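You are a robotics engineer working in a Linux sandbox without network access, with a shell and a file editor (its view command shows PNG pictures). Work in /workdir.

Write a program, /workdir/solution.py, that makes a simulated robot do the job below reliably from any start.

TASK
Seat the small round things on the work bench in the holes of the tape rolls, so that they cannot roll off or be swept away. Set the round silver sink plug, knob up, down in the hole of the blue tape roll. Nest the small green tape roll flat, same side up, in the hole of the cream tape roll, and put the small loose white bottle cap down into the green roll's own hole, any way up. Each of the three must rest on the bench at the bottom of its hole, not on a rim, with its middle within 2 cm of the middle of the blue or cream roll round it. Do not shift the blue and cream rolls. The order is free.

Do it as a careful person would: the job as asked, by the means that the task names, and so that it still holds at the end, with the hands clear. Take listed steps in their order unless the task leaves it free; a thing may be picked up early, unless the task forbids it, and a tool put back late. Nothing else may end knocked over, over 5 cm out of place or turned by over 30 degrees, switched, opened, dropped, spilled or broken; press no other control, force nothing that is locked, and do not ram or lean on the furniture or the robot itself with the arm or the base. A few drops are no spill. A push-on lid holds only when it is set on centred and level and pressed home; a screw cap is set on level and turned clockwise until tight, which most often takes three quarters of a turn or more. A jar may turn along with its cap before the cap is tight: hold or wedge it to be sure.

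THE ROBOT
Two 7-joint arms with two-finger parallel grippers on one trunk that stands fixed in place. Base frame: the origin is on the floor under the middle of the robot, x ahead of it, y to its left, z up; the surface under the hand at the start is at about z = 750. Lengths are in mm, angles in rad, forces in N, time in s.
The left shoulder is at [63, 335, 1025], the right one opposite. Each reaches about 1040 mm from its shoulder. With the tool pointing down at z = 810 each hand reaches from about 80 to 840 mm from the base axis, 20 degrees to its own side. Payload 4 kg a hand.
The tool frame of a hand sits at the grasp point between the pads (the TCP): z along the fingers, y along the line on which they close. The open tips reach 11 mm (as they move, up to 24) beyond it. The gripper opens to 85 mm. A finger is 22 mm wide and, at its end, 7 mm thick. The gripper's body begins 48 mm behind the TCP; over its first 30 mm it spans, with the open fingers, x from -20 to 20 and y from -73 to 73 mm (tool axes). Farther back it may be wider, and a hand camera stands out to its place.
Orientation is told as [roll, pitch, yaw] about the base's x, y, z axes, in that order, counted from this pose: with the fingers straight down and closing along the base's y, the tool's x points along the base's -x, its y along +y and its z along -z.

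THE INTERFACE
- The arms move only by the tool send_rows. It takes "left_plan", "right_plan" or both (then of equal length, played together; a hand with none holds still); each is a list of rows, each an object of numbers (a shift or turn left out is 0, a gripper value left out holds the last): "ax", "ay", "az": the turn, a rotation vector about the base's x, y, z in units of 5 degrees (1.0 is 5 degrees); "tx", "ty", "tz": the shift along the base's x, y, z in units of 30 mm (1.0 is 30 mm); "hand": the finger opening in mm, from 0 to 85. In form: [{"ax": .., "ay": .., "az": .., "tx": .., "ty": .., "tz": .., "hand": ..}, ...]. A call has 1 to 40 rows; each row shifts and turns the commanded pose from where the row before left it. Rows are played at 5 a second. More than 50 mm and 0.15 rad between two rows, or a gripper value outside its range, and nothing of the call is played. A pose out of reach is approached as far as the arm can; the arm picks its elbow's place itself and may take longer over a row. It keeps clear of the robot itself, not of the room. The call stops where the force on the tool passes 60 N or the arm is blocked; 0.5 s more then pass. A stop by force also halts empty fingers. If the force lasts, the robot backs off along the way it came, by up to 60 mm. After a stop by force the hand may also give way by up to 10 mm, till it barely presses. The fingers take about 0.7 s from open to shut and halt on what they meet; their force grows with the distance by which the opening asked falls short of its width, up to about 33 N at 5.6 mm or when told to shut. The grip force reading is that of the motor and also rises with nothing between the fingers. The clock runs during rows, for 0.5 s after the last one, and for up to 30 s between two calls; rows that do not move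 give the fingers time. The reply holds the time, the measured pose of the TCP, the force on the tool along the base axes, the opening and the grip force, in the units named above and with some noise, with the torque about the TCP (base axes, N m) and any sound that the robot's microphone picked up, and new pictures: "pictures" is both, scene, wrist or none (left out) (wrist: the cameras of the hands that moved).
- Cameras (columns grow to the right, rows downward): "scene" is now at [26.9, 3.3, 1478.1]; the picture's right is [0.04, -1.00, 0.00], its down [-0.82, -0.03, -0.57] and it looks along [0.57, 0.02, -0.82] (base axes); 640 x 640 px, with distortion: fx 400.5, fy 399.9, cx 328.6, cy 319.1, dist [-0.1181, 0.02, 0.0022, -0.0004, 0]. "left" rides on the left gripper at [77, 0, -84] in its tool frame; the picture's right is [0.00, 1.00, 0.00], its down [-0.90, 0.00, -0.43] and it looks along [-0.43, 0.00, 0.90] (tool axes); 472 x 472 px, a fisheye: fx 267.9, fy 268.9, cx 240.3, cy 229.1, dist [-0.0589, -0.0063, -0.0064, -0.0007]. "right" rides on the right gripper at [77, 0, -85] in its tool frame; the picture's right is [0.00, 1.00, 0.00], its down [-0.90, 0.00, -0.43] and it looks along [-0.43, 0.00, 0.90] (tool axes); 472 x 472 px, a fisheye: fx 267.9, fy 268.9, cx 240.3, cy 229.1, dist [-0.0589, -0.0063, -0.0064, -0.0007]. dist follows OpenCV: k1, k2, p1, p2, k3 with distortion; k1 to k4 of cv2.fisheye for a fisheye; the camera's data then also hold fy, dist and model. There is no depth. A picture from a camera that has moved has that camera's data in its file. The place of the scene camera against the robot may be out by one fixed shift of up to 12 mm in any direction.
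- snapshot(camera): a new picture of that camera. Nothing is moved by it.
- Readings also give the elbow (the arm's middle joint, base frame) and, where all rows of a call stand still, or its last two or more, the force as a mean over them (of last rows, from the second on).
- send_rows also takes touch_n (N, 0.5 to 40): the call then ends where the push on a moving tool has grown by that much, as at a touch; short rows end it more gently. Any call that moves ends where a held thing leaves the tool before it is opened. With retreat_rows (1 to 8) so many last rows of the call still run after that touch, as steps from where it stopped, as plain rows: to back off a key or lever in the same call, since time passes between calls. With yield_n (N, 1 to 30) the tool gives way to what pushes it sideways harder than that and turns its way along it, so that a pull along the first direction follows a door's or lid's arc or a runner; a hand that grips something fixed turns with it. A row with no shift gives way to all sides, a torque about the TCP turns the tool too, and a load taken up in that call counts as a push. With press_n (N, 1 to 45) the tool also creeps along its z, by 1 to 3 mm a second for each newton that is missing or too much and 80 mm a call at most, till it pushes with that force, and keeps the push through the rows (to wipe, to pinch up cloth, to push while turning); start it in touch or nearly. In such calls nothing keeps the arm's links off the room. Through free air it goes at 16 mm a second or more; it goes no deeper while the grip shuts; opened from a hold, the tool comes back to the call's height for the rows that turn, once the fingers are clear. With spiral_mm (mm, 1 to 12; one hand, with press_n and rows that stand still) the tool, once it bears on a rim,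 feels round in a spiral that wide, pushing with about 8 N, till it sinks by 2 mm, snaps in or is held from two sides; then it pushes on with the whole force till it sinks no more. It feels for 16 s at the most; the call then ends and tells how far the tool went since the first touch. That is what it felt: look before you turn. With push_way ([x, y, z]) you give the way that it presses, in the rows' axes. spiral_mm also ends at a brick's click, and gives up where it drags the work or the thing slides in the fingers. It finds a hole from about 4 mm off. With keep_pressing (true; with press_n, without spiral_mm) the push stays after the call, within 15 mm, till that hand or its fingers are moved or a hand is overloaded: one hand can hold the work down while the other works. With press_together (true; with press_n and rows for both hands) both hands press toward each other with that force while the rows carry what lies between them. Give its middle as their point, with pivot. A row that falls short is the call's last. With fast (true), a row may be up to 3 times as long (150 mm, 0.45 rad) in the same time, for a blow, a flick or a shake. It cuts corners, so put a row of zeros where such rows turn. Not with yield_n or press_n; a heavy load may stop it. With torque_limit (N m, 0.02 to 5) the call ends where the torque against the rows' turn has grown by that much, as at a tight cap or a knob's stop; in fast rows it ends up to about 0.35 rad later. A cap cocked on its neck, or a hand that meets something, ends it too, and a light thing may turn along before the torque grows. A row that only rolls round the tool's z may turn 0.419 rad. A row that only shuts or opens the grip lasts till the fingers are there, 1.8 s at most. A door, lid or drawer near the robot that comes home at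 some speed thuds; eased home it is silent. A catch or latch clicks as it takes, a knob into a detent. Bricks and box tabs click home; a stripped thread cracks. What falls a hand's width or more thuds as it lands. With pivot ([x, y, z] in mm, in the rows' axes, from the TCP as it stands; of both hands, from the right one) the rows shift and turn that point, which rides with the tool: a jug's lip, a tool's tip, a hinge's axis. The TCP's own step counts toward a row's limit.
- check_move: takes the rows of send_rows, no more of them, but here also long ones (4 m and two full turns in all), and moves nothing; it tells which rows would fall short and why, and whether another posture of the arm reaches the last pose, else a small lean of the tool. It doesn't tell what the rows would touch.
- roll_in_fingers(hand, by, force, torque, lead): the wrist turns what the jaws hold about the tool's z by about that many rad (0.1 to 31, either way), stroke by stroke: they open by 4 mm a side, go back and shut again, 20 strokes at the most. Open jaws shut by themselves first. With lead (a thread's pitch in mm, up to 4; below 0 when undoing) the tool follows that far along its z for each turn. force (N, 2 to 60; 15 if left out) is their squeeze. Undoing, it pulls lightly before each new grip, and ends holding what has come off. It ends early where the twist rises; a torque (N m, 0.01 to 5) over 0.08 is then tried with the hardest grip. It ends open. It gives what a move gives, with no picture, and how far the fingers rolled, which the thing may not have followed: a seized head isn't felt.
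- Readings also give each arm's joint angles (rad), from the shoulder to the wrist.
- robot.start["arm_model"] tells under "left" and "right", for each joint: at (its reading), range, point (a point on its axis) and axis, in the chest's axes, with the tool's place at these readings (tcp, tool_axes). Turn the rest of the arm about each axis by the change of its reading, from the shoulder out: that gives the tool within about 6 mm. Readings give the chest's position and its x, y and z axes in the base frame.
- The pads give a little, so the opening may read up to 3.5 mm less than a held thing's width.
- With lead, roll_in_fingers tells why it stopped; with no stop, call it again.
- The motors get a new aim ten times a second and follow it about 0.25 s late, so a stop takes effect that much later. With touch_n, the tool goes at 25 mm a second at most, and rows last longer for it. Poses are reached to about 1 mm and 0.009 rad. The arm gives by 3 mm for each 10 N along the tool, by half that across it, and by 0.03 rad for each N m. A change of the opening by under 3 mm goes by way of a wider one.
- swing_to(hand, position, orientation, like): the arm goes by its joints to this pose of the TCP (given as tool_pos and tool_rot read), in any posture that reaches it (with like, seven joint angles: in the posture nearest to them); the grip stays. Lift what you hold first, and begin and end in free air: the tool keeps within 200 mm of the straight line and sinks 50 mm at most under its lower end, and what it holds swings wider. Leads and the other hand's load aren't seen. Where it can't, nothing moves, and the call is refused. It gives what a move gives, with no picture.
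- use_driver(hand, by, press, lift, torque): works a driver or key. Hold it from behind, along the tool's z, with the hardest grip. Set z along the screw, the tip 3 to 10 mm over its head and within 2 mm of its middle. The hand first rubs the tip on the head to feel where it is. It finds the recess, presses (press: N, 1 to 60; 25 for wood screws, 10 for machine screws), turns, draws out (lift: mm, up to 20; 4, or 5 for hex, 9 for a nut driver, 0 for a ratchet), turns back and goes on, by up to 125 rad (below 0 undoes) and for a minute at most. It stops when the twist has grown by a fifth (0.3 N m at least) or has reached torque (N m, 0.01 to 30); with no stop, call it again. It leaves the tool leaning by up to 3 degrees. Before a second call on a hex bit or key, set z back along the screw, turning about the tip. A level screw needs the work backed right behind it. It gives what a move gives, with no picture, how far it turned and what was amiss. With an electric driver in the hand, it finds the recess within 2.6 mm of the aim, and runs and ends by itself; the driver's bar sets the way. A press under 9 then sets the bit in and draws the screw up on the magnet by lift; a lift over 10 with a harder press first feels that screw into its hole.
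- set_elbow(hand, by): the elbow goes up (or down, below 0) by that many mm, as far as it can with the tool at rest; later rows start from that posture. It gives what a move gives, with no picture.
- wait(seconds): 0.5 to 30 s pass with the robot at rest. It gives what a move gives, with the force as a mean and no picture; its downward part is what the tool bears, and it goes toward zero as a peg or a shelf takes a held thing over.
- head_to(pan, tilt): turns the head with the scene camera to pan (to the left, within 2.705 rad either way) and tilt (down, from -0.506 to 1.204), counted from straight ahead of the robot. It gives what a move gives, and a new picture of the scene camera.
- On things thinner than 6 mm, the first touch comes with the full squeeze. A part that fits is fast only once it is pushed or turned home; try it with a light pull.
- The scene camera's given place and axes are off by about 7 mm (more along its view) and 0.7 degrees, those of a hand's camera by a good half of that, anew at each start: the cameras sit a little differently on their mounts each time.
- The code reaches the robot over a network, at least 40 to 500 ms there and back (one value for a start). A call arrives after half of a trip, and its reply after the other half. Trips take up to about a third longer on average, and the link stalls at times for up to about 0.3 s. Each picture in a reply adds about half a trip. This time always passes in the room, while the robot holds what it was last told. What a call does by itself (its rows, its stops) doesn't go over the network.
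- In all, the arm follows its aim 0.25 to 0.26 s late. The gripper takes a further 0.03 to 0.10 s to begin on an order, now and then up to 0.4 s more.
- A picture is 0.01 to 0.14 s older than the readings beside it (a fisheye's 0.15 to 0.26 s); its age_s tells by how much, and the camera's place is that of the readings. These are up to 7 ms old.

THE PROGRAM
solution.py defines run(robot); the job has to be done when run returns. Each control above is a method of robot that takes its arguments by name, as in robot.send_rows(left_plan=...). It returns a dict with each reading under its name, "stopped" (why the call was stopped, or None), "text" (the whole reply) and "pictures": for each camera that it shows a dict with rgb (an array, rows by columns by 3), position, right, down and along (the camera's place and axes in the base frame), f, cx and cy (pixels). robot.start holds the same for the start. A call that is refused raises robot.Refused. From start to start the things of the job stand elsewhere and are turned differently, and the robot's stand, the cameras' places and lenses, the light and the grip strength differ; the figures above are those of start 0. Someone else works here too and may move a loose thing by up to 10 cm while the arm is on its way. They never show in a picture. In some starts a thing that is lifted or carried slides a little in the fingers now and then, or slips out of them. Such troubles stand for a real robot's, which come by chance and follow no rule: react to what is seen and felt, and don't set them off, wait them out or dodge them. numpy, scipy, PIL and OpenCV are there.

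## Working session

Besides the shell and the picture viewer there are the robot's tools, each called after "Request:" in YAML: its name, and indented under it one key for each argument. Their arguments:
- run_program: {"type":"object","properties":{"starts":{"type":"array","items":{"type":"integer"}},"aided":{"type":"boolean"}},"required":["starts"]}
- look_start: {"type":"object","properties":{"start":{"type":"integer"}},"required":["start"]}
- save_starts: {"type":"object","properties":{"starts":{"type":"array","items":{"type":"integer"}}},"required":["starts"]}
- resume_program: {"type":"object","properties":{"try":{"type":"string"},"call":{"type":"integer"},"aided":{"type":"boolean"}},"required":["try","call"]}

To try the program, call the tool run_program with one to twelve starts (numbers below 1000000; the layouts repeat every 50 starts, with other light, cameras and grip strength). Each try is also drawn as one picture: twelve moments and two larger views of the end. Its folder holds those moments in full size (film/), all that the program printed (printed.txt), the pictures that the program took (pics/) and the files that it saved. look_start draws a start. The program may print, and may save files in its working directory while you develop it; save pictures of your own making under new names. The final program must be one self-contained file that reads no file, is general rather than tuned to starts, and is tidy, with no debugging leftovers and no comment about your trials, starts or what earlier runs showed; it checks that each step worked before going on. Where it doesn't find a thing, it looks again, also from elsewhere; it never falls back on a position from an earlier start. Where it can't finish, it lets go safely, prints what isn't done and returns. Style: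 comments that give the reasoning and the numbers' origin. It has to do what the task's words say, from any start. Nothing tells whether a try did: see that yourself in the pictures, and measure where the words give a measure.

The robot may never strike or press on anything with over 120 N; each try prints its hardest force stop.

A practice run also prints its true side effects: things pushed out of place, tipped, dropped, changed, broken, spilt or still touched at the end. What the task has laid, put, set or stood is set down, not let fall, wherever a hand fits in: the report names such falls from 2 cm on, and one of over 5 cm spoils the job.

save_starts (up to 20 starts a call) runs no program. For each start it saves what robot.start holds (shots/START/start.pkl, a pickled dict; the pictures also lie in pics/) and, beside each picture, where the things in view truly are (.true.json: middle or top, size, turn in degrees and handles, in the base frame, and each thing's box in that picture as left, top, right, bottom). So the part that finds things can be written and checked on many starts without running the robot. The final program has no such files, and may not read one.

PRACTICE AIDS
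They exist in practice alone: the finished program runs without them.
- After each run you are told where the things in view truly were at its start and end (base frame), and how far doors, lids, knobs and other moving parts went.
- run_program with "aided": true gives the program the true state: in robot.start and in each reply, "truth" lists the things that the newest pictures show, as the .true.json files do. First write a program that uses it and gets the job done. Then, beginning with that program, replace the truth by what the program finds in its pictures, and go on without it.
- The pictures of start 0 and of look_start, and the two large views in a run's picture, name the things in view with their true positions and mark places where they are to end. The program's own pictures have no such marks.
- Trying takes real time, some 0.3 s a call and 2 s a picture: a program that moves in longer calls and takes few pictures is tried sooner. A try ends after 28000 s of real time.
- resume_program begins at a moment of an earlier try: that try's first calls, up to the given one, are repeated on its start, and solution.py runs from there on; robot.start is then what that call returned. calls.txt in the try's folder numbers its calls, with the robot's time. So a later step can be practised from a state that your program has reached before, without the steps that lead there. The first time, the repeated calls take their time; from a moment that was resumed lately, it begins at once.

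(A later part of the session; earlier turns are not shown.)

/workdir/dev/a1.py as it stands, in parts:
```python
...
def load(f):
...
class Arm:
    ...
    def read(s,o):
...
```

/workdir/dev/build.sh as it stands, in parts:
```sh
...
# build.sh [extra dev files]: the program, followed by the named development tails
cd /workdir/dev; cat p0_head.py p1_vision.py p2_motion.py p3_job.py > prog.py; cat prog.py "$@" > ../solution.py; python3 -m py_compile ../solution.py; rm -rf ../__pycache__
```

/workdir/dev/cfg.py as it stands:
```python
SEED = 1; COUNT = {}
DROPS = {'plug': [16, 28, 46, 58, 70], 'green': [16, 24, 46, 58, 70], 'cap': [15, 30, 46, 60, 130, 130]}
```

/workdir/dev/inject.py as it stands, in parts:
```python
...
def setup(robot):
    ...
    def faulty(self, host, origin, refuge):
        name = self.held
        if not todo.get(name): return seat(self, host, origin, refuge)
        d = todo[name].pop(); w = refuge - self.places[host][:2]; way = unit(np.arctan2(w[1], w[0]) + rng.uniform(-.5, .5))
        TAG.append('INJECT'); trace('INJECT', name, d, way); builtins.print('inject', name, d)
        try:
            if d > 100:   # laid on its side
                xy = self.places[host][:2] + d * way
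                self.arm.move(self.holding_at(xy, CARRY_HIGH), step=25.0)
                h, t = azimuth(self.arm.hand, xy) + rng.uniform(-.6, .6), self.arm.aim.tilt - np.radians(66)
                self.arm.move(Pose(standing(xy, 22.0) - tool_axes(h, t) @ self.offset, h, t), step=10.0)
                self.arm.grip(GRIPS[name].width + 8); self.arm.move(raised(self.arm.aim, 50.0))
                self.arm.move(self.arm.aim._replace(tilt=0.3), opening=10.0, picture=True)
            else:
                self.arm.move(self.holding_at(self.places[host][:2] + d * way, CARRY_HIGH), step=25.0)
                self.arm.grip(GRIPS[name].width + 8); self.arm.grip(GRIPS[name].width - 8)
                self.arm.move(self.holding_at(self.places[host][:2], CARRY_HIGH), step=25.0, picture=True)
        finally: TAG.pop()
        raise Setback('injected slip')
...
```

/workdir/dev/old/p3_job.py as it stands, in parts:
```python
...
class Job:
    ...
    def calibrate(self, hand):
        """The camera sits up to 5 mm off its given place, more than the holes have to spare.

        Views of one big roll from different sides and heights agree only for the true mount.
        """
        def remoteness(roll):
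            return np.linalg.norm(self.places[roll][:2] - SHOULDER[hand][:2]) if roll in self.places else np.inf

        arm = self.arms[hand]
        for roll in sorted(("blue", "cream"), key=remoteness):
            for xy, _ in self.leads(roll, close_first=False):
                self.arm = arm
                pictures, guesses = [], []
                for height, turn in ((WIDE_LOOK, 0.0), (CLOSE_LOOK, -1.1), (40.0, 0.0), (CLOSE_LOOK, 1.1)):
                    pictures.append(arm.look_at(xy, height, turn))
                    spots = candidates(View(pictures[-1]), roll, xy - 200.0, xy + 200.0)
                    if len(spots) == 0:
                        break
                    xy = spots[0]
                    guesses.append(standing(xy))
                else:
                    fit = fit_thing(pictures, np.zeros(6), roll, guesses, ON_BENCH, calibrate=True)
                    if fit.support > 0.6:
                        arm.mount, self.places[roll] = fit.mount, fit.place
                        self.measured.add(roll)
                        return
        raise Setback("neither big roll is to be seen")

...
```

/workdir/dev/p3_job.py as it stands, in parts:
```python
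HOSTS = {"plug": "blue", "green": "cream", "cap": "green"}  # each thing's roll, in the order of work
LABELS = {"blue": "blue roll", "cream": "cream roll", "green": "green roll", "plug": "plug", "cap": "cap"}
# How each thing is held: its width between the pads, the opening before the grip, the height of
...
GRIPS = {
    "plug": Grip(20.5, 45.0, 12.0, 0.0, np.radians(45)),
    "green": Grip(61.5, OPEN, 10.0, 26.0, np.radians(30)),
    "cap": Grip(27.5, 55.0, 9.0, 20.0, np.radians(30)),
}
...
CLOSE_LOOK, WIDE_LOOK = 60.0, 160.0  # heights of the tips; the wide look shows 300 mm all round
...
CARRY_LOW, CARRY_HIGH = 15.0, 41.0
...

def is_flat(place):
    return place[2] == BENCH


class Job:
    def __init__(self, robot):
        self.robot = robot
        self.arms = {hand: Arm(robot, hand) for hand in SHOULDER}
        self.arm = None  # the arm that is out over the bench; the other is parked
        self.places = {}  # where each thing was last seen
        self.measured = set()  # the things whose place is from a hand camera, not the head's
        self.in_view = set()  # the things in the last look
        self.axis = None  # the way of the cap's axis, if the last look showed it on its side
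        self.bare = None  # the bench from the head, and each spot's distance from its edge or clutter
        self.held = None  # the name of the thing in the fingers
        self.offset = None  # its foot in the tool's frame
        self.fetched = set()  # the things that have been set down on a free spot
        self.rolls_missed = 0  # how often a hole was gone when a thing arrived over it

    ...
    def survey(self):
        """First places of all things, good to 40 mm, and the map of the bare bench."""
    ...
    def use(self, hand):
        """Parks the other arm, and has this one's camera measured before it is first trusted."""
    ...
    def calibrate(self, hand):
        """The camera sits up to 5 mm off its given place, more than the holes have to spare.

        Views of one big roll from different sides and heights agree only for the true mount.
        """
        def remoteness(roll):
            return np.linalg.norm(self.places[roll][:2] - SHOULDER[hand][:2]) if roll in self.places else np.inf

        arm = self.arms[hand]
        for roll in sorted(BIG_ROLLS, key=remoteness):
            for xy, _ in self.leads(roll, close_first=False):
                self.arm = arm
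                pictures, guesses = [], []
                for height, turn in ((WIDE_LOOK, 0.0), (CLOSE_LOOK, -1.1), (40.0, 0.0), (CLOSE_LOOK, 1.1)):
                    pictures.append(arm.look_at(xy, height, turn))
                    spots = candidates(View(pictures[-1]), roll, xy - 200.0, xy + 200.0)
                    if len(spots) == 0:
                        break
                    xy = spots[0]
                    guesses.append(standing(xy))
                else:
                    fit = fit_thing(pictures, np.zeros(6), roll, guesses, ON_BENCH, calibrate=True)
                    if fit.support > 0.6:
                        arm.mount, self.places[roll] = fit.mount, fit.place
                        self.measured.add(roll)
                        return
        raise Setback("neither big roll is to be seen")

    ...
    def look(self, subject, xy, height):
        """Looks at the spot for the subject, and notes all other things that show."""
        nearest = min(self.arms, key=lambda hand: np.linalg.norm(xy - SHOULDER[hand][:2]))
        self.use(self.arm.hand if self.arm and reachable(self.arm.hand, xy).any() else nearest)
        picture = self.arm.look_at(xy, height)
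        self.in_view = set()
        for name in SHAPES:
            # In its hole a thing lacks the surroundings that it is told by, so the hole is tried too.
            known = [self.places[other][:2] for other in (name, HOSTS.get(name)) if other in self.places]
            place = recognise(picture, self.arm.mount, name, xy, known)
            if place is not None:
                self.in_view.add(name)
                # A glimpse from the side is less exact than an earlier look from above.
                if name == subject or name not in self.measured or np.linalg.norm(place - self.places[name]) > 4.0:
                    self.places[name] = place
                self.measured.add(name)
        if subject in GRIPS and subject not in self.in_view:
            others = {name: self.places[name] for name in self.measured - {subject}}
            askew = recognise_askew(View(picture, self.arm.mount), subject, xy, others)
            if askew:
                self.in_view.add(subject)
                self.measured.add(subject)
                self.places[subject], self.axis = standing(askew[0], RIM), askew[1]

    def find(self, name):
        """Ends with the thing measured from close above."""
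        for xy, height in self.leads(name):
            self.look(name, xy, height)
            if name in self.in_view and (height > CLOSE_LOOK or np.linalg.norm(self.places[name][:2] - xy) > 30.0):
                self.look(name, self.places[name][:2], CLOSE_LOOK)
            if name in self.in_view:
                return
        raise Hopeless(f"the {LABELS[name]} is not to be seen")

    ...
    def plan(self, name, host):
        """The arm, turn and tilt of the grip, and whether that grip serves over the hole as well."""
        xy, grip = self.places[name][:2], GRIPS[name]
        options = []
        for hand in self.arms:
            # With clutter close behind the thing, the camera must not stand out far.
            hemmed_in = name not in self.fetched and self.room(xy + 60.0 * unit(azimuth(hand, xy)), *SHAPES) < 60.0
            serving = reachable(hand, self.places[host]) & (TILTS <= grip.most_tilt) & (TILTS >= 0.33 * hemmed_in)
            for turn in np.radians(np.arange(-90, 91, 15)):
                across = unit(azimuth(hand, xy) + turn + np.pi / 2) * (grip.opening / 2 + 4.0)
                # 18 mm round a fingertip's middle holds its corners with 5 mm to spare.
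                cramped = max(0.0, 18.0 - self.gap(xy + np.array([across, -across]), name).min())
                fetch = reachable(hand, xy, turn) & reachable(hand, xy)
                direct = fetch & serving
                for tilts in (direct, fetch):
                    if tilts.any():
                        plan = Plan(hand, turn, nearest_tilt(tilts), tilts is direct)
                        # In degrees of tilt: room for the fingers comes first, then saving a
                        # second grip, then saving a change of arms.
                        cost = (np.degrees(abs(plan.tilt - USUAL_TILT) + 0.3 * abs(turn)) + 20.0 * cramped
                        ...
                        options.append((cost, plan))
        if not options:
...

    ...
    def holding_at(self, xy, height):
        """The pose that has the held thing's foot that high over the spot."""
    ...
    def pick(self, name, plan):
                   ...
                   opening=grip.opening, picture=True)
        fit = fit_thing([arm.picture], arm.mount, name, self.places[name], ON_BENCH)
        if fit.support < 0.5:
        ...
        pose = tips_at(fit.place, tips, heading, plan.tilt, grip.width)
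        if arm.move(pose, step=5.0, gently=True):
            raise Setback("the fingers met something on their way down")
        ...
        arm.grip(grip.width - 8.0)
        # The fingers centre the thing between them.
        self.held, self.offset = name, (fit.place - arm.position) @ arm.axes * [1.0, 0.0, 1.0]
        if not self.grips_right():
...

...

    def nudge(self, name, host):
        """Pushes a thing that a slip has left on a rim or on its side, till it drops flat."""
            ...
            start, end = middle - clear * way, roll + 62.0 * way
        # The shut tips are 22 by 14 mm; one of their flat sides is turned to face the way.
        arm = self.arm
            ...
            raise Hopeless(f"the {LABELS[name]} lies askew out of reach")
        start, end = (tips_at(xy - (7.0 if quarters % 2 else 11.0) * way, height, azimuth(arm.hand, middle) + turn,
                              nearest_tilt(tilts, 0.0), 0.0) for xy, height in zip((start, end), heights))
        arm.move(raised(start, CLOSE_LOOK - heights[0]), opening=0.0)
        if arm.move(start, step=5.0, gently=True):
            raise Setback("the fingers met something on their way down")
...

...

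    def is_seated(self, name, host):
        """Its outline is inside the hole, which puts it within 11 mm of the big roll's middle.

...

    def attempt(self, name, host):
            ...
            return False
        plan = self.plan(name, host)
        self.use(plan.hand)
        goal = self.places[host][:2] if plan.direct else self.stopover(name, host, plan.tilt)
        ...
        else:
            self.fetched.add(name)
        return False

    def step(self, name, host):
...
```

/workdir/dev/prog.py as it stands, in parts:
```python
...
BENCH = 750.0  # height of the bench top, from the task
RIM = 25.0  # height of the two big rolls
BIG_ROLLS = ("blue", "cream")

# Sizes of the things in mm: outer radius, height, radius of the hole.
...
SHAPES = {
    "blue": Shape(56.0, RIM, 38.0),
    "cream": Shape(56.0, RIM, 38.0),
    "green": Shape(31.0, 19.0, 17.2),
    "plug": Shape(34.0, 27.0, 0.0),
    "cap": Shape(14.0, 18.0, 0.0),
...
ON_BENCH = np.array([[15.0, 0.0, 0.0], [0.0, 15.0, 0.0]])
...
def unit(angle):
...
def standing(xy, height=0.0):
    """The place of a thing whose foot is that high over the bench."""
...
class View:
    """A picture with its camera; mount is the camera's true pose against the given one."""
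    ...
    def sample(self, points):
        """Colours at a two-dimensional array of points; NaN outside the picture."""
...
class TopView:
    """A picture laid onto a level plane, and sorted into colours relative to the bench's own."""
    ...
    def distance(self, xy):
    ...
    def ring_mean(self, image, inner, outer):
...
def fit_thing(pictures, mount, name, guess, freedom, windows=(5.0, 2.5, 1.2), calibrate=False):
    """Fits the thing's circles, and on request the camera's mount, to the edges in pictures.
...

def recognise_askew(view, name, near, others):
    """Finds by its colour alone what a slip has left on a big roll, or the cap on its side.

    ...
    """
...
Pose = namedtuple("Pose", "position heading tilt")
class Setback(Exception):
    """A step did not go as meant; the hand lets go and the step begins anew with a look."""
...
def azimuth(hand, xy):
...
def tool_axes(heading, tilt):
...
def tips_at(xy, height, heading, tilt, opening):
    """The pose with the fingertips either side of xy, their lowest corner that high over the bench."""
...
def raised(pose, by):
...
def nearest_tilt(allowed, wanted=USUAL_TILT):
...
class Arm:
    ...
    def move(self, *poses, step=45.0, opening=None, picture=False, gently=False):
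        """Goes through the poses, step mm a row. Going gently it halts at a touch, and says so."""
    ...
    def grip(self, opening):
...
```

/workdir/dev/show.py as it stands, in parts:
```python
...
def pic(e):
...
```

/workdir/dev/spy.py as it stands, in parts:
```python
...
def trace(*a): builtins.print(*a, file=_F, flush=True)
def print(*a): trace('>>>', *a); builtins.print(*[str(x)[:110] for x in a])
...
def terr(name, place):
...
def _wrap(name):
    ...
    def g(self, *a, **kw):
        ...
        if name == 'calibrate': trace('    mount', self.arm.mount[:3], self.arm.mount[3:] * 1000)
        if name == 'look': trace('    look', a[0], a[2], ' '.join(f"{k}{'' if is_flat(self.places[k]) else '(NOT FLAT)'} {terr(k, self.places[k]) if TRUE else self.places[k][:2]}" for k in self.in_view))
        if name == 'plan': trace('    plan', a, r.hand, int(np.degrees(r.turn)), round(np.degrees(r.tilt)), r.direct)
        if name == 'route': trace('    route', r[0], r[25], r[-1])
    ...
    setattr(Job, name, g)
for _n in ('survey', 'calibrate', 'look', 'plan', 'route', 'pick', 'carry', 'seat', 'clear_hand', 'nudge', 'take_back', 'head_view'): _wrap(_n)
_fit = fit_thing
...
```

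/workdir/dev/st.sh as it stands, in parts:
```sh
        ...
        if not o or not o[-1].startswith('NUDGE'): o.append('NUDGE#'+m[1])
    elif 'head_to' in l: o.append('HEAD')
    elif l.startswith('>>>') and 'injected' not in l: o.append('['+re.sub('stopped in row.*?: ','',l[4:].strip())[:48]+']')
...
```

View /workdir/dev/a.png

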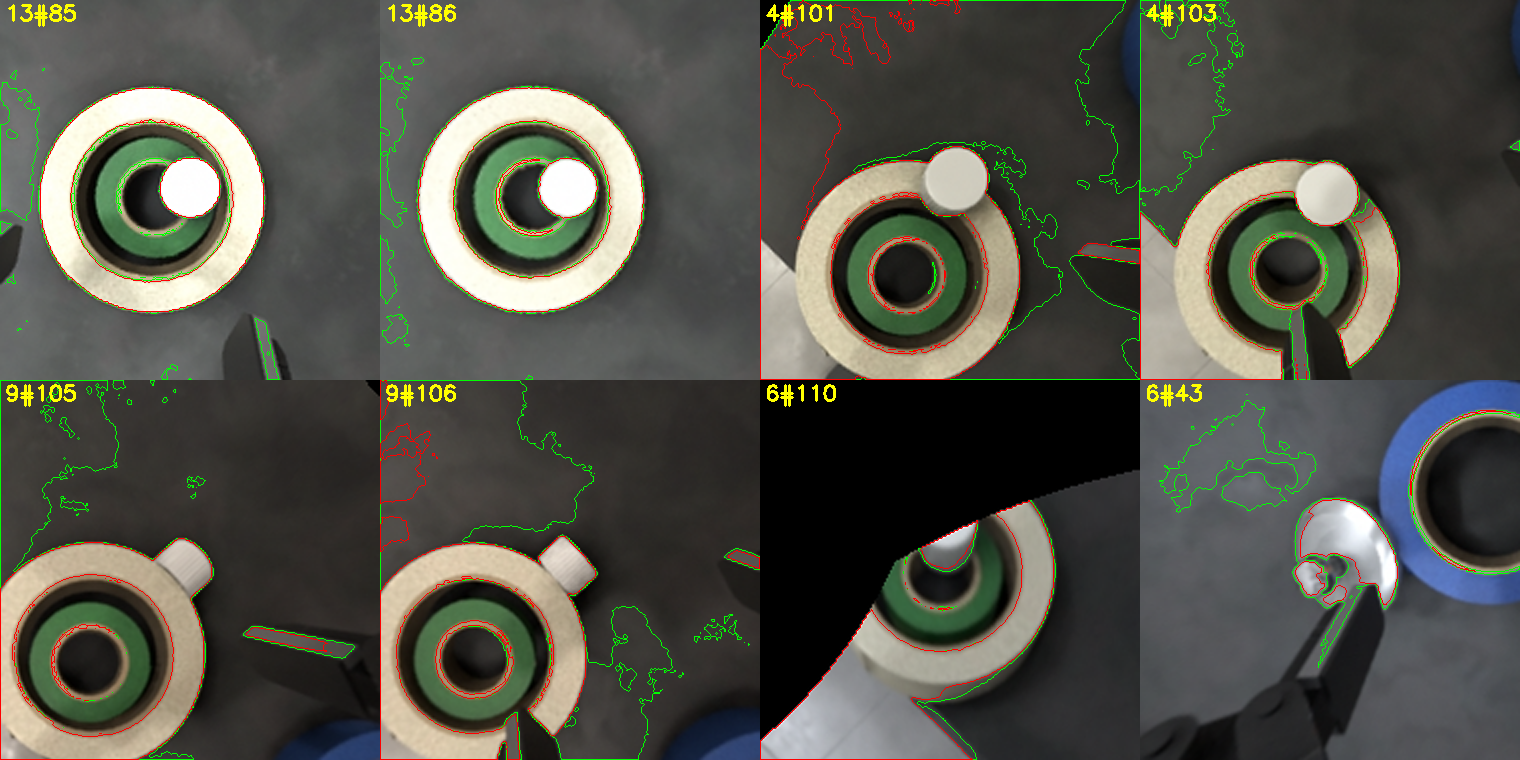

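```bash
cd /workdir/dev; python3 - <<'E'
def rep(a,b):
    global s
    assert s.count(a)==1,(s.count(a),a)
    s=s.replace(a,b)
def between(a,b,new):
    global s
    i=s.index(a); j=s.index(b,i) if b else len(s)
    s=s[:i]+new+s[j:]
p='p1_vision.py'; s=open(p).read()
between('def recognise_askew',None,'''def own_colour(view, name, near, roll):
    """A top view on the level of the rims, and where in it the thing's colour shows."""
    top = TopView(view, near - 250.0, near + 250.0, RIM, 1.0)
    if name == "cap":
        # Its big roll is white too, and is blanked out from its top to where its foot shows.
        foot = roll + (view.position - roll) * RIM / (view.position[2] - BENCH)
        beside = np.minimum(top.distance(roll), top.distance(foot)) > SHAPES["cream"].radius + 2.0
        shows = (top.share["white"] > 0.9) & (beside | (top.distance(roll) < SHAPES["cream"].hole - 2.0))
    else:
        shows = top.share["pale" if name == "plug" else "green"] > 0.5
    return top, ndimage.binary_opening(shows, iterations=2)  # drops the rolls' 3 mm cardboard cores


def perched(view, name, roll):
    """The middle of a thing that lies on, in or against the big roll right under the camera, or None."""
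    radius = SHAPES[name].radius
    top, shows = own_colour(view, name, roll[:2], roll)
    # Sheen on the bench is as pale as the plug, so that must overlap the roll itself to count.
    cover = top.ring_mean(shows & (top.distance(roll) < (54.0 if name == "plug" else 66.0)), 0.0, radius)
    if cover.max() < 0.08:
        return None
    middle = top.xy.reshape(-1, 2)[cover.argmax()]
    for _ in range(3):
        middle = top.xy[shows & (top.distance(middle) < 1.5 * radius)].mean(0)
    return middle


def cap_on_its_side(view, near, roll):
    """The middle and the axis's angle of a white patch like the cap's 28 by 18 mm side view, or None."""
    top, shows = own_colour(view, "cap", near, roll)
    patches = ndimage.label(shows & (top.distance(near) < 120.0))[0]
    areas = np.bincount(patches.ravel())
    for label in np.flatnonzero((areas > 300) & (areas < 700)):
        middle, sides, degrees = cv2.minAreaRect(top.xy[patches == label].astype(np.float32))
        if 13.0 < min(sides) < 0.87 * max(sides) < 27.0 and areas[label] > 0.85 * np.prod(sides):
            return np.array(middle), np.radians(degrees + 90.0 * (sides[1] < sides[0]))
    return None
''')
rep('''BIG_ROLLS = ("blue", "cream")
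''','')
open(p,'w').write(s)

p='p3_job.py'; s=open(p).read()
rep('''def is_flat(place):
    return place[2] == BENCH


''','')
rep('''LABELS =''','''BIG_ROLL = {"plug": "blue", "green": "cream", "cap": "cream"}
LABELS =''')
rep('sorted(BIG_ROLLS, key=remoteness)','sorted(("blue", "cream"), key=remoteness)')
rep("# the way of the cap's axis, if","# the angle of the cap's axis, if")
rep('''        self.in_view = set()
        for name in SHAPES:''','''        self.in_view, self.axis = set(), None
        for name in SHAPES:''')
between('''        if subject in GRIPS and subject not in self.in_view:''','''    def find''','''        if subject == "cap" and subject not in self.in_view:
            lying = cap_on_its_side(View(picture, self.arm.mount), xy, self.places["cream"])
            if lying:
                self.in_view.add(subject)
                self.places[subject], self.axis = standing(lying[0]), lying[1]

''')
rep('''            for turn in np.radians(np.arange(-90, 91, 15)):
''','''            # A cap on its side is held across its axis; it fits its hole that way too.
            turns = np.radians(np.arange(-90, 91, 15))
            for turn in turns if self.axis is None else [np.arctan(np.tan(self.axis - azimuth(hand, xy)))]:
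''')
between('''        fit = fit_thing([arm.picture], arm.mount, name, self.places[name], ON_BENCH)''','''        if arm.move(pose, step=5.0''','''        if self.axis is None:
            fit = fit_thing([arm.picture], arm.mount, name, self.places[name], ON_BENCH)
            if fit.support < 0.5:
                raise Setback("it is no longer where it was seen")
            self.places[name] = fit.place
        pose = tips_at(self.places[name], tips, heading, plan.tilt, grip.width)
''')
rep('(fit.place - arm.position) @','(self.places[name] - arm.position) @')
between('''    def nudge(''','''        # The shut tips are 22 by 14''','''    def nudge(self, name, host, middle):
        """Pushes a thing that a slip has left on a rim into its hole, or else off the roll."""
        radius, hole = SHAPES[name].radius, self.places[host][:2]
        out = np.linalg.norm(middle - hole)
        way = (middle - hole) / out
        # From 56 mm out it leans on the roll's outside, and pushing it in would shift the roll.
        if out < (62.0 if name == "cap" else 45.0):
            way, end = -way, hole + (SHAPES[host].hole + radius) / 2 * way
        else:
            end = hole + 100.0 * way  # far enough to catch the plug's knob if the tips ride over its edge
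        start = middle - (radius + 12.0) * way  # clear of it even if its middle is misjudged
''')
between('''        start, end = (tips_at(xy - (7.0''','''        if arm.move(start, step=5.0''','''        start, end = (tips_at(xy - (7.0 if quarters % 2 else 11.0) * way, RIM + 2.0, azimuth(arm.hand, middle) + turn,
                              nearest_tilt(tilts, 0.0), 0.0) for xy in (start, end))
        arm.move(raised(start, CLOSE_LOOK - RIM), opening=0.0)
''')
between('''    def is_seated(''','''        plan = self.plan(name, host)
''','''    def is_inside(self, name, host, xy):
        """Its outline is inside the hole, which puts it within 11 mm of the big roll's middle."""
        return np.linalg.norm(xy - self.places[host][:2]) < SHAPES[host].hole - SHAPES[name].radius + 2.0

    def askew(self, name, host):
        """Looks down the hole. Returns the thing's middle if it is on or in the roll but not flat."""
        self.find(host)
        if name in self.in_view or name not in self.handled:
            return None
        return perched(View(self.arm.picture, self.arm.mount), name, self.places[BIG_ROLL[name]])

    def attempt(self, name, host):
        """Returns True if the thing is seen to be seated; else it has one go at that."""
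        if self.bare is None:
            self.survey()
        if name not in self.handled and name in self.places and host in self.places:
            self.use(self.plan(name, host).hand)
        middle = self.askew(name, host)
        if middle is not None:
            # With their middles that far in, plug and cap cannot stay up on a rim; the green roll can.
            if name != "green" and self.is_inside(name, host, middle):
                return True
            again = self.askew(name, host)
            if again is None or np.linalg.norm(again - middle) > 6.0:
                raise Setback("it is not at rest")
            self.nudge(name, host, again)
            return False
        if name not in self.in_view or not self.is_inside(name, host, self.places[name][:2]):
            self.find(name)
        if self.is_inside(name, host, self.places[name][:2]):
            return True
''')
rep('''        self.fetched = set()  # the things that have been set down on a free spot
''','''        self.handled = set()  # the things that have been in the fingers
''')
rep('name not in self.fetched and','name not in self.handled and')
rep('''        else:
            self.fetched.add(name)
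''','')
rep('''        # The fingers centre the thing between them.
''','''        self.handled.add(name)
        # The fingers centre the thing between them.
''')
open(p,'w').write(s)

p='spy.py'; s=open(p).read()
rep('''{k}{'' if is_flat(self.places[k]) else '(NOT FLAT)'} ''','''{k}{'(LYING)' if k == 'cap' and self.axis is not None else ''} ''')
rep('''        if name == 'plan':''','''        if name == 'askew' and r is not None: trace('    NOT FLAT', a[0], r - self.places[a[1]][:2], terr(a[0], standing(r)))
        if name == 'plan':''')
rep("'take_back', 'head_view')","'take_back', 'head_view', 'askew')")
open(p,'w').write(s)
p='inject.py'; s=open(p).read()
between("                xy = self.places[host][:2] + d * way","                self.arm.grip(GRIPS[name].width + 8); self.arm.move(raised","""                xy = self.places[host][:2] + d * way
                self.arm.move(self.holding_at(xy, CARRY_HIGH), step=25.0)
                h = azimuth(self.arm.hand, xy); t = self.arm.aim.tilt; spin = rng.choice([-1.5, -1.1, 1.1, 1.5])
                self.arm.move(Pose(standing(xy, 41.0) - tool_axes(h + spin, t) @ self.offset, h + spin, t), step=10.0)
                t -= np.radians(64)
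                self.arm.move(Pose(standing(xy, 22.0) - tool_axes(h + spin, t) @ self.offset, h + spin, t), step=10.0)
""")
open(p,'w').write(s)
E
sed -i "s/    elif 'head_to' in l/    elif 'LYING' in l: o.append('lying')\n    elif 'head_to' in l/" st.sh
./build.sh spy.py inject.py cfg.py; python3 -m pyflakes prog.py 2>&1 | head; cat > t_askew.py <<'E'
from show import *
import glob,collections
for d in sorted(sum((glob.glob('/workdir/runs/'+g) for g in sys.argv[1:]),[])):
    L=pickle.load(open(d+'/log.pkl','rb')); out=collections.defaultdict(list); R={}
    for e in L:
        if e['tag'] not in('look','askew'): continue
        p,m=pic(e); v=View(p,m); near=p['position'][:2]
        for r in e['rolls']:
            if np.linalg.norm(r-near)<40:
                c=np.nanmedian(v.sample(np.array([[[*(r+47*unit(a)),775] for a in np.arange(12)*.52]]))[0],0); k='blue' if c[2]>1.25*c[0] else 'cream'
                R[k]=standing(r)
                for name,(c,t) in e['true'].items():
                    if BIG_ROLL[name]!=k or p['position'][2]>980: continue
                    dd=np.linalg.norm(r-c[:2]); a=perched(v,name,standing(r))
                    if dd>100:
                        if a is not None: out[name,'FALSE'].append(e['n'])
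                    elif t>2 or c[2]>(763 if name=='plug' else 759): out[name,c[2],t,round(dd)].append('-' if a is None else f"{np.linalg.norm(a-c[:2]):.0f}/{np.linalg.norm(a-r):.0f}")
        if 'cap' in e['true'] and 'cream' in R:
            c,t=e['true']['cap']; l=cap_on_its_side(v,near,R['cream']); dd=np.linalg.norm(near-c[:2])
            if t==90 and dd<90: out['lying'].append(f"{dd:.0f}:"+('-' if l is None else f"{np.linalg.norm(l[0]-c[:2]):.1f}@{np.degrees(l[1]):.0f}"))
            elif l is not None: out['false lying'].append((e['n'],round(np.linalg.norm(l[0]-c[:2]))))
    print(d[-11:],' | '.join(f"{k} {' '.join(map(str,v[:5]))}" for k,v in out.items()))
E
python3 t_askew.py '01[12]_*'
```

```text
python3.13: No module named pyflakes
/011_start1 ('cap', 759.0, 180, 2) - -
011_start13 ('plug', 781.0, 37, 69) 26/67 26/67 14/56 13/73 | ('green', 784.0, 0, 34) 3/37 3/37 2/33 1/33 | ('cap', 764.0, 90, 2) 0/2 1/2 1/2 | lying 11:0.6@90 11:0.5@90 12:0.6@90 9:1.3@90
011_start14 ('plug', 782.0, 41, 9) 15/24 15/24 14/23 15/24 | ('green', 772.0, 27, 83) 5/78 5/78 | false lying (78, 10) | ('cap', 778.0, 0, 11) 2/13 2/13 1/12 | ('cap', 766.0, 129, 7) 5/13 5/12 6/12 6/13 6/13
/011_start4 ('plug', 783.0, 45, 67) 9/58 9/58 | ('cap', 'FALSE') 53 62 77 78 86 | ('green', 773.0, 29, 79) 5/74 5/74
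/011_start6 ('plug', 788.0, 0, 31) 3/34 2/33 3/34 3/34 3/34 | ('cap', 'FALSE') 74 83 98 99 107 | ('green', 784.0, 0, 47) 6/53 6/53
/011_start9 ('plug', 783.0, 42, 9) 15/24 15/25 15/24 15/24 | ('cap', 'FALSE') 49 62 63 | ('cap', 778.0, 17, 25) 1/24 1/24 2/24 | false lying (78, 2) (96, 3)
/012_start1 ('plug', 788.0, 0, 28) 4/32 3/32 1/29 1/28 | ('green', 773.0, 29, 77) 5/72 5/73 | false lying (49, 12) (50, 11) (89, 12)
012_start13 ('plug', 788.0, 0, 29) 1/30 1/30 6/32 6/32 | ('plug', 779.0, 32, 5) 12/17 12/17 | ('green', 784.0, 0, 42) 4/46 4/46 | ('cap', 778.0, 0, 19) 1/20 1/20 2/21 1/20 1/20
012_start14 ('plug', 780.0, 36, 70) 15/55 14/56 | ('green', 774.0, 32, 74) 4/70 4/70
/012_start4 ('plug', 788.0, 0, 28) 2/30 2/30 0/28 1/28 | ('plug', 780.0, 33, 6) 14/20 13/19 13/19 | ('cap', 'FALSE') 42 56 57 65 74 | ('green', 775.0, 33, 71) 4/67 4/67 | ('cap', 784.0, 0, 47) 117/73 117/73 15/62 116/73 15/62
/012_start6 ('plug', 780.0, 33, 72) 10/62 10/63 | ('plug', 775.0, 22, 90) - | ('cap', 'FALSE') 60 74 75 84 93 | ('green', 775.0, 33, 71) 3/68 3/68 | ('cap', 778.0, 0, 18) 1/19 1/19 1/19 1/19 1/19
/012_start9 ('plug', 784.0, 48, 65) 12/54 12/54 | ('cap', 'FALSE') 49 62 63 75 89 | ('green', 775.0, 33, 72) 5/67 5/67 | ('cap', 764.0, 90, 65) 2/66 1/66 138/73 138/73 138/73 | lying 69:2.4@135 68:1.9@133 2:- 56:2.2@135 8:- | false lying (113, 2) (127, 3) (154, 3)
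```

```bash
cd /workdir/dev && ls && cat p0_head.py p1_vision.py
```

```text
a.png
a1.py
b.png
ba.py
ba2.py
base.py
build.sh
cam.py
cfg.py
data.py
e1.py
e2.py
inj.sh
inject.py
m0.png
m1.png
m2.png
m3.png
mont.py
old
p0_head.py
p1_vision.py
p2_motion.py
p3_job.py
prog.py
show.py
spy.py
st.sh
sum.py
t.py
t_askew.py
t_fit.py
t_held.py
t_plan.py
t_scene.py
t_sup.py
tile.py
tr.sh
v1.py
v2.py
v3.py
v4.py
"""Seats the plug in the blue roll, the green roll in the cream roll and the cap in the green roll.

The head camera gives rough places. A hand camera, calibrated on a big roll, then measures each
thing by fitting its circles to the edges in the picture. A thing is carried low and round the
others, measured again in the fingers, lowered into its hole and looked at once more. Whatever
goes amiss, the hand lets go and the step begins anew from what is seen. Lengths are in mm.
"""
from collections import namedtuple

import cv2
import numpy as np
from scipy import ndimage
from scipy.linalg import block_diag
from scipy.optimize import least_squares
from scipy.spatial.transform import Rotation

BENCH = 750.0  # height of the bench top, from the task
RIM = 25.0  # height of the two big rolls

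# Sizes of the things in mm: outer radius, height, radius of the hole.
Shape = namedtuple("Shape", "radius height hole")
SHAPES = {
    "blue": Shape(56.0, RIM, 38.0),
    "cream": Shape(56.0, RIM, 38.0),
    "green": Shape(31.0, 19.0, 17.2),
    "plug": Shape(34.0, 27.0, 0.0),
    "cap": Shape(14.0, 18.0, 0.0),
}
# The circles that show as sharp edges: radius, height over the thing's foot, and +1 where the
# brighter side is inside. Blur moves an edge by about 0.3 mm toward its dark side; the radii
# include that. The plug's disc is widest 6 mm up; the cap's lit wall shows its foot as well.
CIRCLES = {
    "blue": [(56.3, RIM, 1), (37.7, RIM, -1)],
    "cream": [(56.3, RIM, 1), (37.7, RIM, -1)],
    "green": [(31.2, 19.0, 1), (17.0, 19.0, -1)],
    "plug": [(33.6, 6.0, 1)],
    "cap": [(13.8, 18.0, 1), (14.0, 0.0, 1)],
}
# What a thing looks like from afar: the height of the plane in which to look, and rings round
# its middle (from, to, colour, weight). It mostly has bare bench round it, but not inside a roll;
# the cap is white all over from above, but only a pale ring when it is upside down.
PATTERNS = {
    "blue": (RIM, [(43, 54, "blue", 1.0), (0, 32, "not blue", 1.0), (78, 90, "bench", 0.7)]),
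    "cream": (RIM, [(43, 54, "white", 1.0), (17, 32, "not white", 1.0), (78, 90, "bench", 0.7)]),
    "green": (19.0, [(22, 30, "green", 1.0), (0, 12, "not green", 1.0), (46, 56, "bench", 0.6)]),
    "plug": (8.0, [(20, 30, "pale", 1.0), (0, 20, "pale", 1.0), (42, 52, "not pale", 1.0), (42, 52, "bench", 0.6)]),
    "cap": (12.0, [(8, 13, "pale", 1.0), (0, 12, "white", 0.5), (23, 31, "not pale", 1.0), (23, 31, "bench", 0.5)]),
}

# A place is [x, y, z] of the middle of a level thing's foot. A fit may move it along the rows of
# a freedom, by no more than a row's length either way.
ON_BENCH = np.array([[15.0, 0.0, 0.0], [0.0, 15.0, 0.0]])
MOUNT_FREEDOM = np.diag([15.0] * 3 + [0.025] * 3)  # three times the error that the task states
Fit = namedtuple("Fit", "place support mount")
SURE = 0.65  # a thing in plain view has a support of 0.8 to 1, a chance likeness under 0.5


def unit(angle):
    return np.stack([np.cos(angle), np.sin(angle)], -1)


def ramp(value, low, high):
    return np.clip((value - low) / (high - low), 0.0, 1.0)


def standing(xy, height=0.0):
    """The place of a thing whose foot is that high over the bench."""
    return np.array([xy[0], xy[1], BENCH + height])


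def between_pads(heading):
    """The freedom of a held thing: the pads fix it sideways, but it can slide along them and down."""
    return np.array([[*8.0 * unit(heading), 0.0], [*unit(heading + np.pi / 2), 0.0], [0.0, 0.0, 9.0]])


class View:
    """A picture with its camera; mount is the camera's true pose against the given one."""

    def __init__(self, picture, mount=np.zeros(6)):
        self.picture = picture
        self.rgb = picture["rgb"]
        self.fisheye = picture["model"] == "fisheye"
        self.focal = np.array([picture["f"], picture["fy"]])
        self.centre = np.array([picture["cx"], picture["cy"]])
        self.dist = picture["dist"]
        given = np.array([picture["right"], picture["down"], picture["along"]]).T
        self.position = picture["position"] + given @ mount[:3]
        self.axes = given @ Rotation.from_rotvec(mount[3:]).as_matrix()

    def _fisheye_gain(self, angle):
        return np.polyval([*self.dist[3::-1], 1.0], angle**2)

    def project(self, points):
        """Pixels of points; NaN where they are outside the picture."""
        local = (points - self.position) @ self.axes
        side = np.linalg.norm(local[..., :2], axis=-1, keepdims=True) + 1e-9
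        angle = np.arctan2(side, local[..., 2:])
        if self.fisheye:
            flat = local[..., :2] / side * angle * self._fisheye_gain(angle)
        else:
            k1, k2, p1, p2, k3 = self.dist
            flat = local[..., :2] / np.maximum(local[..., 2:], 1.0)
            square = (flat**2).sum(-1, keepdims=True)
            skew = np.array([p2, p1])
            gain = np.polyval([k3, k2, k1, 1.0], square) + 2 * (flat @ skew)[..., None]
            flat = flat * gain + square * skew
        pixels = flat * self.focal + self.centre
        # The fisheye's lit circle ends 1.0 rad off its axis; no lens model holds beyond that.
        seen = (angle < 1.0) & (pixels > 0) & (pixels < np.array(self.rgb.shape[1::-1]) - 1)
        return np.where(seen.all(-1, keepdims=True), pixels, np.nan)

    def sample(self, points):
        """Colours at a two-dimensional array of points; NaN outside the picture."""
        pixels = self.project(points).astype(np.float32)
        colours = cv2.remap(self.rgb.astype(np.float32), np.nan_to_num(pixels), None, cv2.INTER_LINEAR)
        colours[np.isnan(pixels[..., 0])] = np.nan
        return colours


class TopView:
    """A picture laid onto a level plane, and sorted into colours relative to the bench's own."""

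    def __init__(self, view, low, high, height, cell):
        self.low, self.cell = np.asarray(low, float), cell
        self.xy = np.stack(np.meshgrid(*(np.arange(a, b, cell) for a, b in zip(low, high)), indexing="ij"), -1)
        colours = np.log(4.0 + view.sample(np.insert(self.xy, 2, BENCH + height, axis=-1)))
        self.seen = np.isfinite(colours[..., 0])
        # Taking the bench's colour off removes the light's brightness and cast. What is left in
        # (red, green, blue) is about (0.1, 0.4, 0.85) for the blue roll, (0, 0.5, 0.1) for the
        # green one, 1.0 to 1.2 for cream and white and 0.3 to 1.2 for the mirroring plug.
        relative = np.nan_to_num(colours - self._bench_colour(colours[self.seen]))
        red, green, blue = np.moveaxis(relative, -1, 0)
        least, most = relative.min(-1), relative.max(-1)
        grey = 1 - ramp(most - least, 0.2, 0.35)
        self.share = {
            "blue": ramp(blue - red, 0.25, 0.55),
            "green": ramp(green - np.maximum(red, blue), 0.1, 0.28),
            "white": ramp(least, 0.4, 0.8) * grey,
            "pale": ramp(least, 0.1, 0.45) * grey,
            "bench": (1 - ramp(most, 0.25, 0.5)) * ramp(least, -0.7, -0.4) * grey,
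        }
        self.share.update({"not " + name: 1 - share for name, share in self.share.items()})

    @staticmethod
    def _bench_colour(colours):
        """The commonest colour of the darker pixels; the black gripper is darker still."""
        if len(colours) < 100:
            return np.zeros(3)
        brightness = colours.mean(-1)
        top = np.percentile(brightness, 60)
        counts, edges = np.histogram(brightness, 60, (min(np.percentile(brightness, 97) - 1.7, top - 0.1), top))
        peak = edges[ndimage.gaussian_filter1d(counts.astype(float), 3).argmax()]
        return np.median(colours[np.argsort(abs(brightness - peak))[: len(colours) // 5]], axis=0)

    def distance(self, xy):
        return np.linalg.norm(self.xy - xy[:2], axis=-1)

    def ring_mean(self, image, inner, outer):
        steps = np.arange(-int(outer / self.cell), int(outer / self.cell) + 1) * self.cell
        radius = np.hypot(*np.meshgrid(steps, steps))
        kernel = ((radius >= inner) & (radius <= outer)).astype(np.float32)
        return cv2.filter2D((image * self.seen).astype(np.float32), -1, kernel / kernel.sum(),
                            borderType=cv2.BORDER_CONSTANT)


def candidates(view, name, low, high):
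    """Spots between the corners low and high that have the thing's colours, the likeliest first."""
    height, rings = PATTERNS[name]
    top = TopView(view, low, high, height, 2.0)
    score = np.prod([1 - weight + weight * top.ring_mean(top.share[colour], inner, outer)
                     for inner, outer, colour, weight in rings], axis=0)
    score = ndimage.gaussian_filter(score, 1.0)
    peaks = (score == ndimage.maximum_filter(score, 15)) & (score > 0.12)
    return top.xy[peaks][np.argsort(-score[peaks])][:4]


def find_edges(view, name, place, window):
    """Edge points within window mm of the thing's circles, and how many were looked for.

    Each circle gives (radius, height, rays to its edge points in the camera's axes).
    """
    outward = np.insert(unit(np.arange(72) * np.pi / 36), 2, 0.0, axis=-1)
    step = 0.25
    offsets = np.arange(-window - 1.5, window + 1.51, step)
    camera = view.position - place
    found, sought = [], 0
    for radius, height, sign in CIRCLES[name]:
        middle = place + [0.0, 0.0, height]
        colours = view.sample(middle + outward[:, None] * (radius + offsets)[None, :, None])
        # White and silver stand out from every roll in their weakest colour, the rolls from the
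        # bench in their strongest.
        profile = colours.max(-1) if SHAPES[name].hole else colours.min(-1)
        usable = np.isfinite(profile).all(1)
        if sign > 0 and name != "plug":
            # Where the outer wall shows as a thin strip, its top edge blurs into its foot.
            wall = (outward @ camera - radius) * SHAPES[name].height / camera[2]
            usable &= (wall > 2.5) | (wall < 0.4) if height > 0 else wall > 0.4
        profile = ndimage.gaussian_filter1d(np.nan_to_num(profile), 2, axis=1)
        slope = -sign * np.gradient(profile, step, axis=1)
        rows = np.arange(len(profile))
        best = slope[:, 6:-6].argmax(1) + 6
        before, peak, after = (slope[rows, best + k] for k in (-1, 0, 1))
        # The bench's mottle and the grain change by under 6 % a mm.
        sharp = usable & (peak >= np.maximum(before, after)) & (peak > 0.06 * (profile[rows, best] + 15))
        offset = offsets[best] + step * 0.5 * (before - after) / np.minimum(before - 2 * peak + after, -1e-6)
        points = middle + outward * (radius + offset)[:, None]
        found.append((radius, height, (points[sharp] - view.position) @ view.axes))
        sought += usable.sum()
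    return found, sought


def edge_errors(view, edges, place):
    """How far, in the circles' planes, the edge points lie outside their circles."""
    errors = []
    for radius, height, rays in edges:
        camera = view.position - place - [0.0, 0.0, height]
        rays = rays @ view.axes.T
        points = camera - rays * camera[2] / rays[:, 2:]
        errors.append(np.linalg.norm(points, axis=1) - radius)
    return np.concatenate(errors)


def fit_thing(pictures, mount, name, guess, freedom, windows=(5.0, 2.5, 1.2), calibrate=False):
    """Fits the thing's circles, and on request the camera's mount, to the edges in pictures.

    guess is one place, or one for each picture to start its edge search from. The fit's support
    is the share of the circles that has an edge within 0.6 mm, in the picture with the least.
    """
    starts = np.broadcast_to(guess, (len(pictures), 3))
    prior = np.concatenate([starts.mean(0), mount])
    moves = block_diag(freedom, MOUNT_FREEDOM[: 6 * calibrate])
    state = np.zeros(len(moves))

    def unpack(state):
        return np.split(prior + state @ moves, [3])

    def errors(state, edges):
        place, mount = unpack(state)
        return [edge_errors(View(picture, mount), found, place) for picture, (found, _) in zip(pictures, edges)]

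    for window in windows:
        edges = [find_edges(View(picture, mount), name, start, window) for picture, start in zip(pictures, starts)]
        state = least_squares(lambda state: np.concatenate(errors(state, edges) + [1.5 * state]), state,
                              bounds=(-1.0, 1.0), loss="cauchy", f_scale=0.25 * window, max_nfev=15).x
        place, mount = unpack(state)
        starts = [place] * len(pictures)
    support = min((abs(error) < 0.6).sum() / max(sought, 50)
                  for error, (_, sought) in zip(errors(state, edges), edges))
    return Fit(place, support, mount)


def recognise(picture, mount, name, near, known):
    """The thing's place if a hand camera's picture of the spot near shows it flat on the bench.

    Colours and the known spots only give guesses; the circles' edges decide. The known spots are
    also tried with narrow windows: in its hole the plug's bevel mirrors the dark wall, which makes
    a false edge 5 mm inside the true one.
    """
    spots = [*candidates(View(picture, mount), name, near - 300.0, near + 300.0), *known]
    fits = [fit_thing([picture], mount, name, standing(xy), ON_BENCH) for xy in spots]
    fits += [fit_thing([picture], mount, name, standing(xy), ON_BENCH, (2.0, 2.0, 1.2)) for xy in known]
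    best = max(fits, key=lambda fit: fit.support, default=None)
    return best.place if best and best.support > SURE else None


def own_colour(view, name, near, roll):
    """A top view on the level of the rims, and where in it the thing's colour shows."""
    top = TopView(view, near - 250.0, near + 250.0, RIM, 1.0)
    if name == "cap":
        # Its big roll is white too, and is blanked out from its top to where its foot shows.
        foot = roll + (view.position - roll) * RIM / (view.position[2] - BENCH)
        beside = np.minimum(top.distance(roll), top.distance(foot)) > SHAPES["cream"].radius + 2.0
        shows = (top.share["white"] > 0.9) & (beside | (top.distance(roll) < SHAPES["cream"].hole - 2.0))
    else:
        shows = top.share["pale" if name == "plug" else "green"] > 0.5
    return top, ndimage.binary_opening(shows, iterations=2)  # drops the rolls' 3 mm cardboard cores


def perched(view, name, roll):
    """The middle of a thing that lies on, in or against the big roll right under the camera, or None."""
    radius = SHAPES[name].radius
    top, shows = own_colour(view, name, roll[:2], roll)
    # Sheen on the bench is as pale as the plug, so that must overlap the roll itself to count.
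    cover = top.ring_mean(shows & (top.distance(roll) < (54.0 if name == "plug" else 66.0)), 0.0, radius)
    if cover.max() < 0.08:
        return None
    middle = top.xy.reshape(-1, 2)[cover.argmax()]
    for _ in range(3):
        middle = top.xy[shows & (top.distance(middle) < 1.5 * radius)].mean(0)
    return middle


def cap_on_its_side(view, near, roll):
    """The middle and the axis's angle of a white patch like the cap's 28 by 18 mm side view, or None."""
    top, shows = own_colour(view, "cap", near, roll)
    patches = ndimage.label(shows & (top.distance(near) < 120.0))[0]
    areas = np.bincount(patches.ravel())
    for label in np.flatnonzero((areas > 300) & (areas < 700)):
        middle, sides, degrees = cv2.minAreaRect(top.xy[patches == label].astype(np.float32))
        if 13.0 < min(sides) < 0.87 * max(sides) < 27.0 and areas[label] > 0.85 * np.prod(sides):
            return np.array(middle), np.radians(degrees + 90.0 * (sides[1] < sides[0]))
    return None
```

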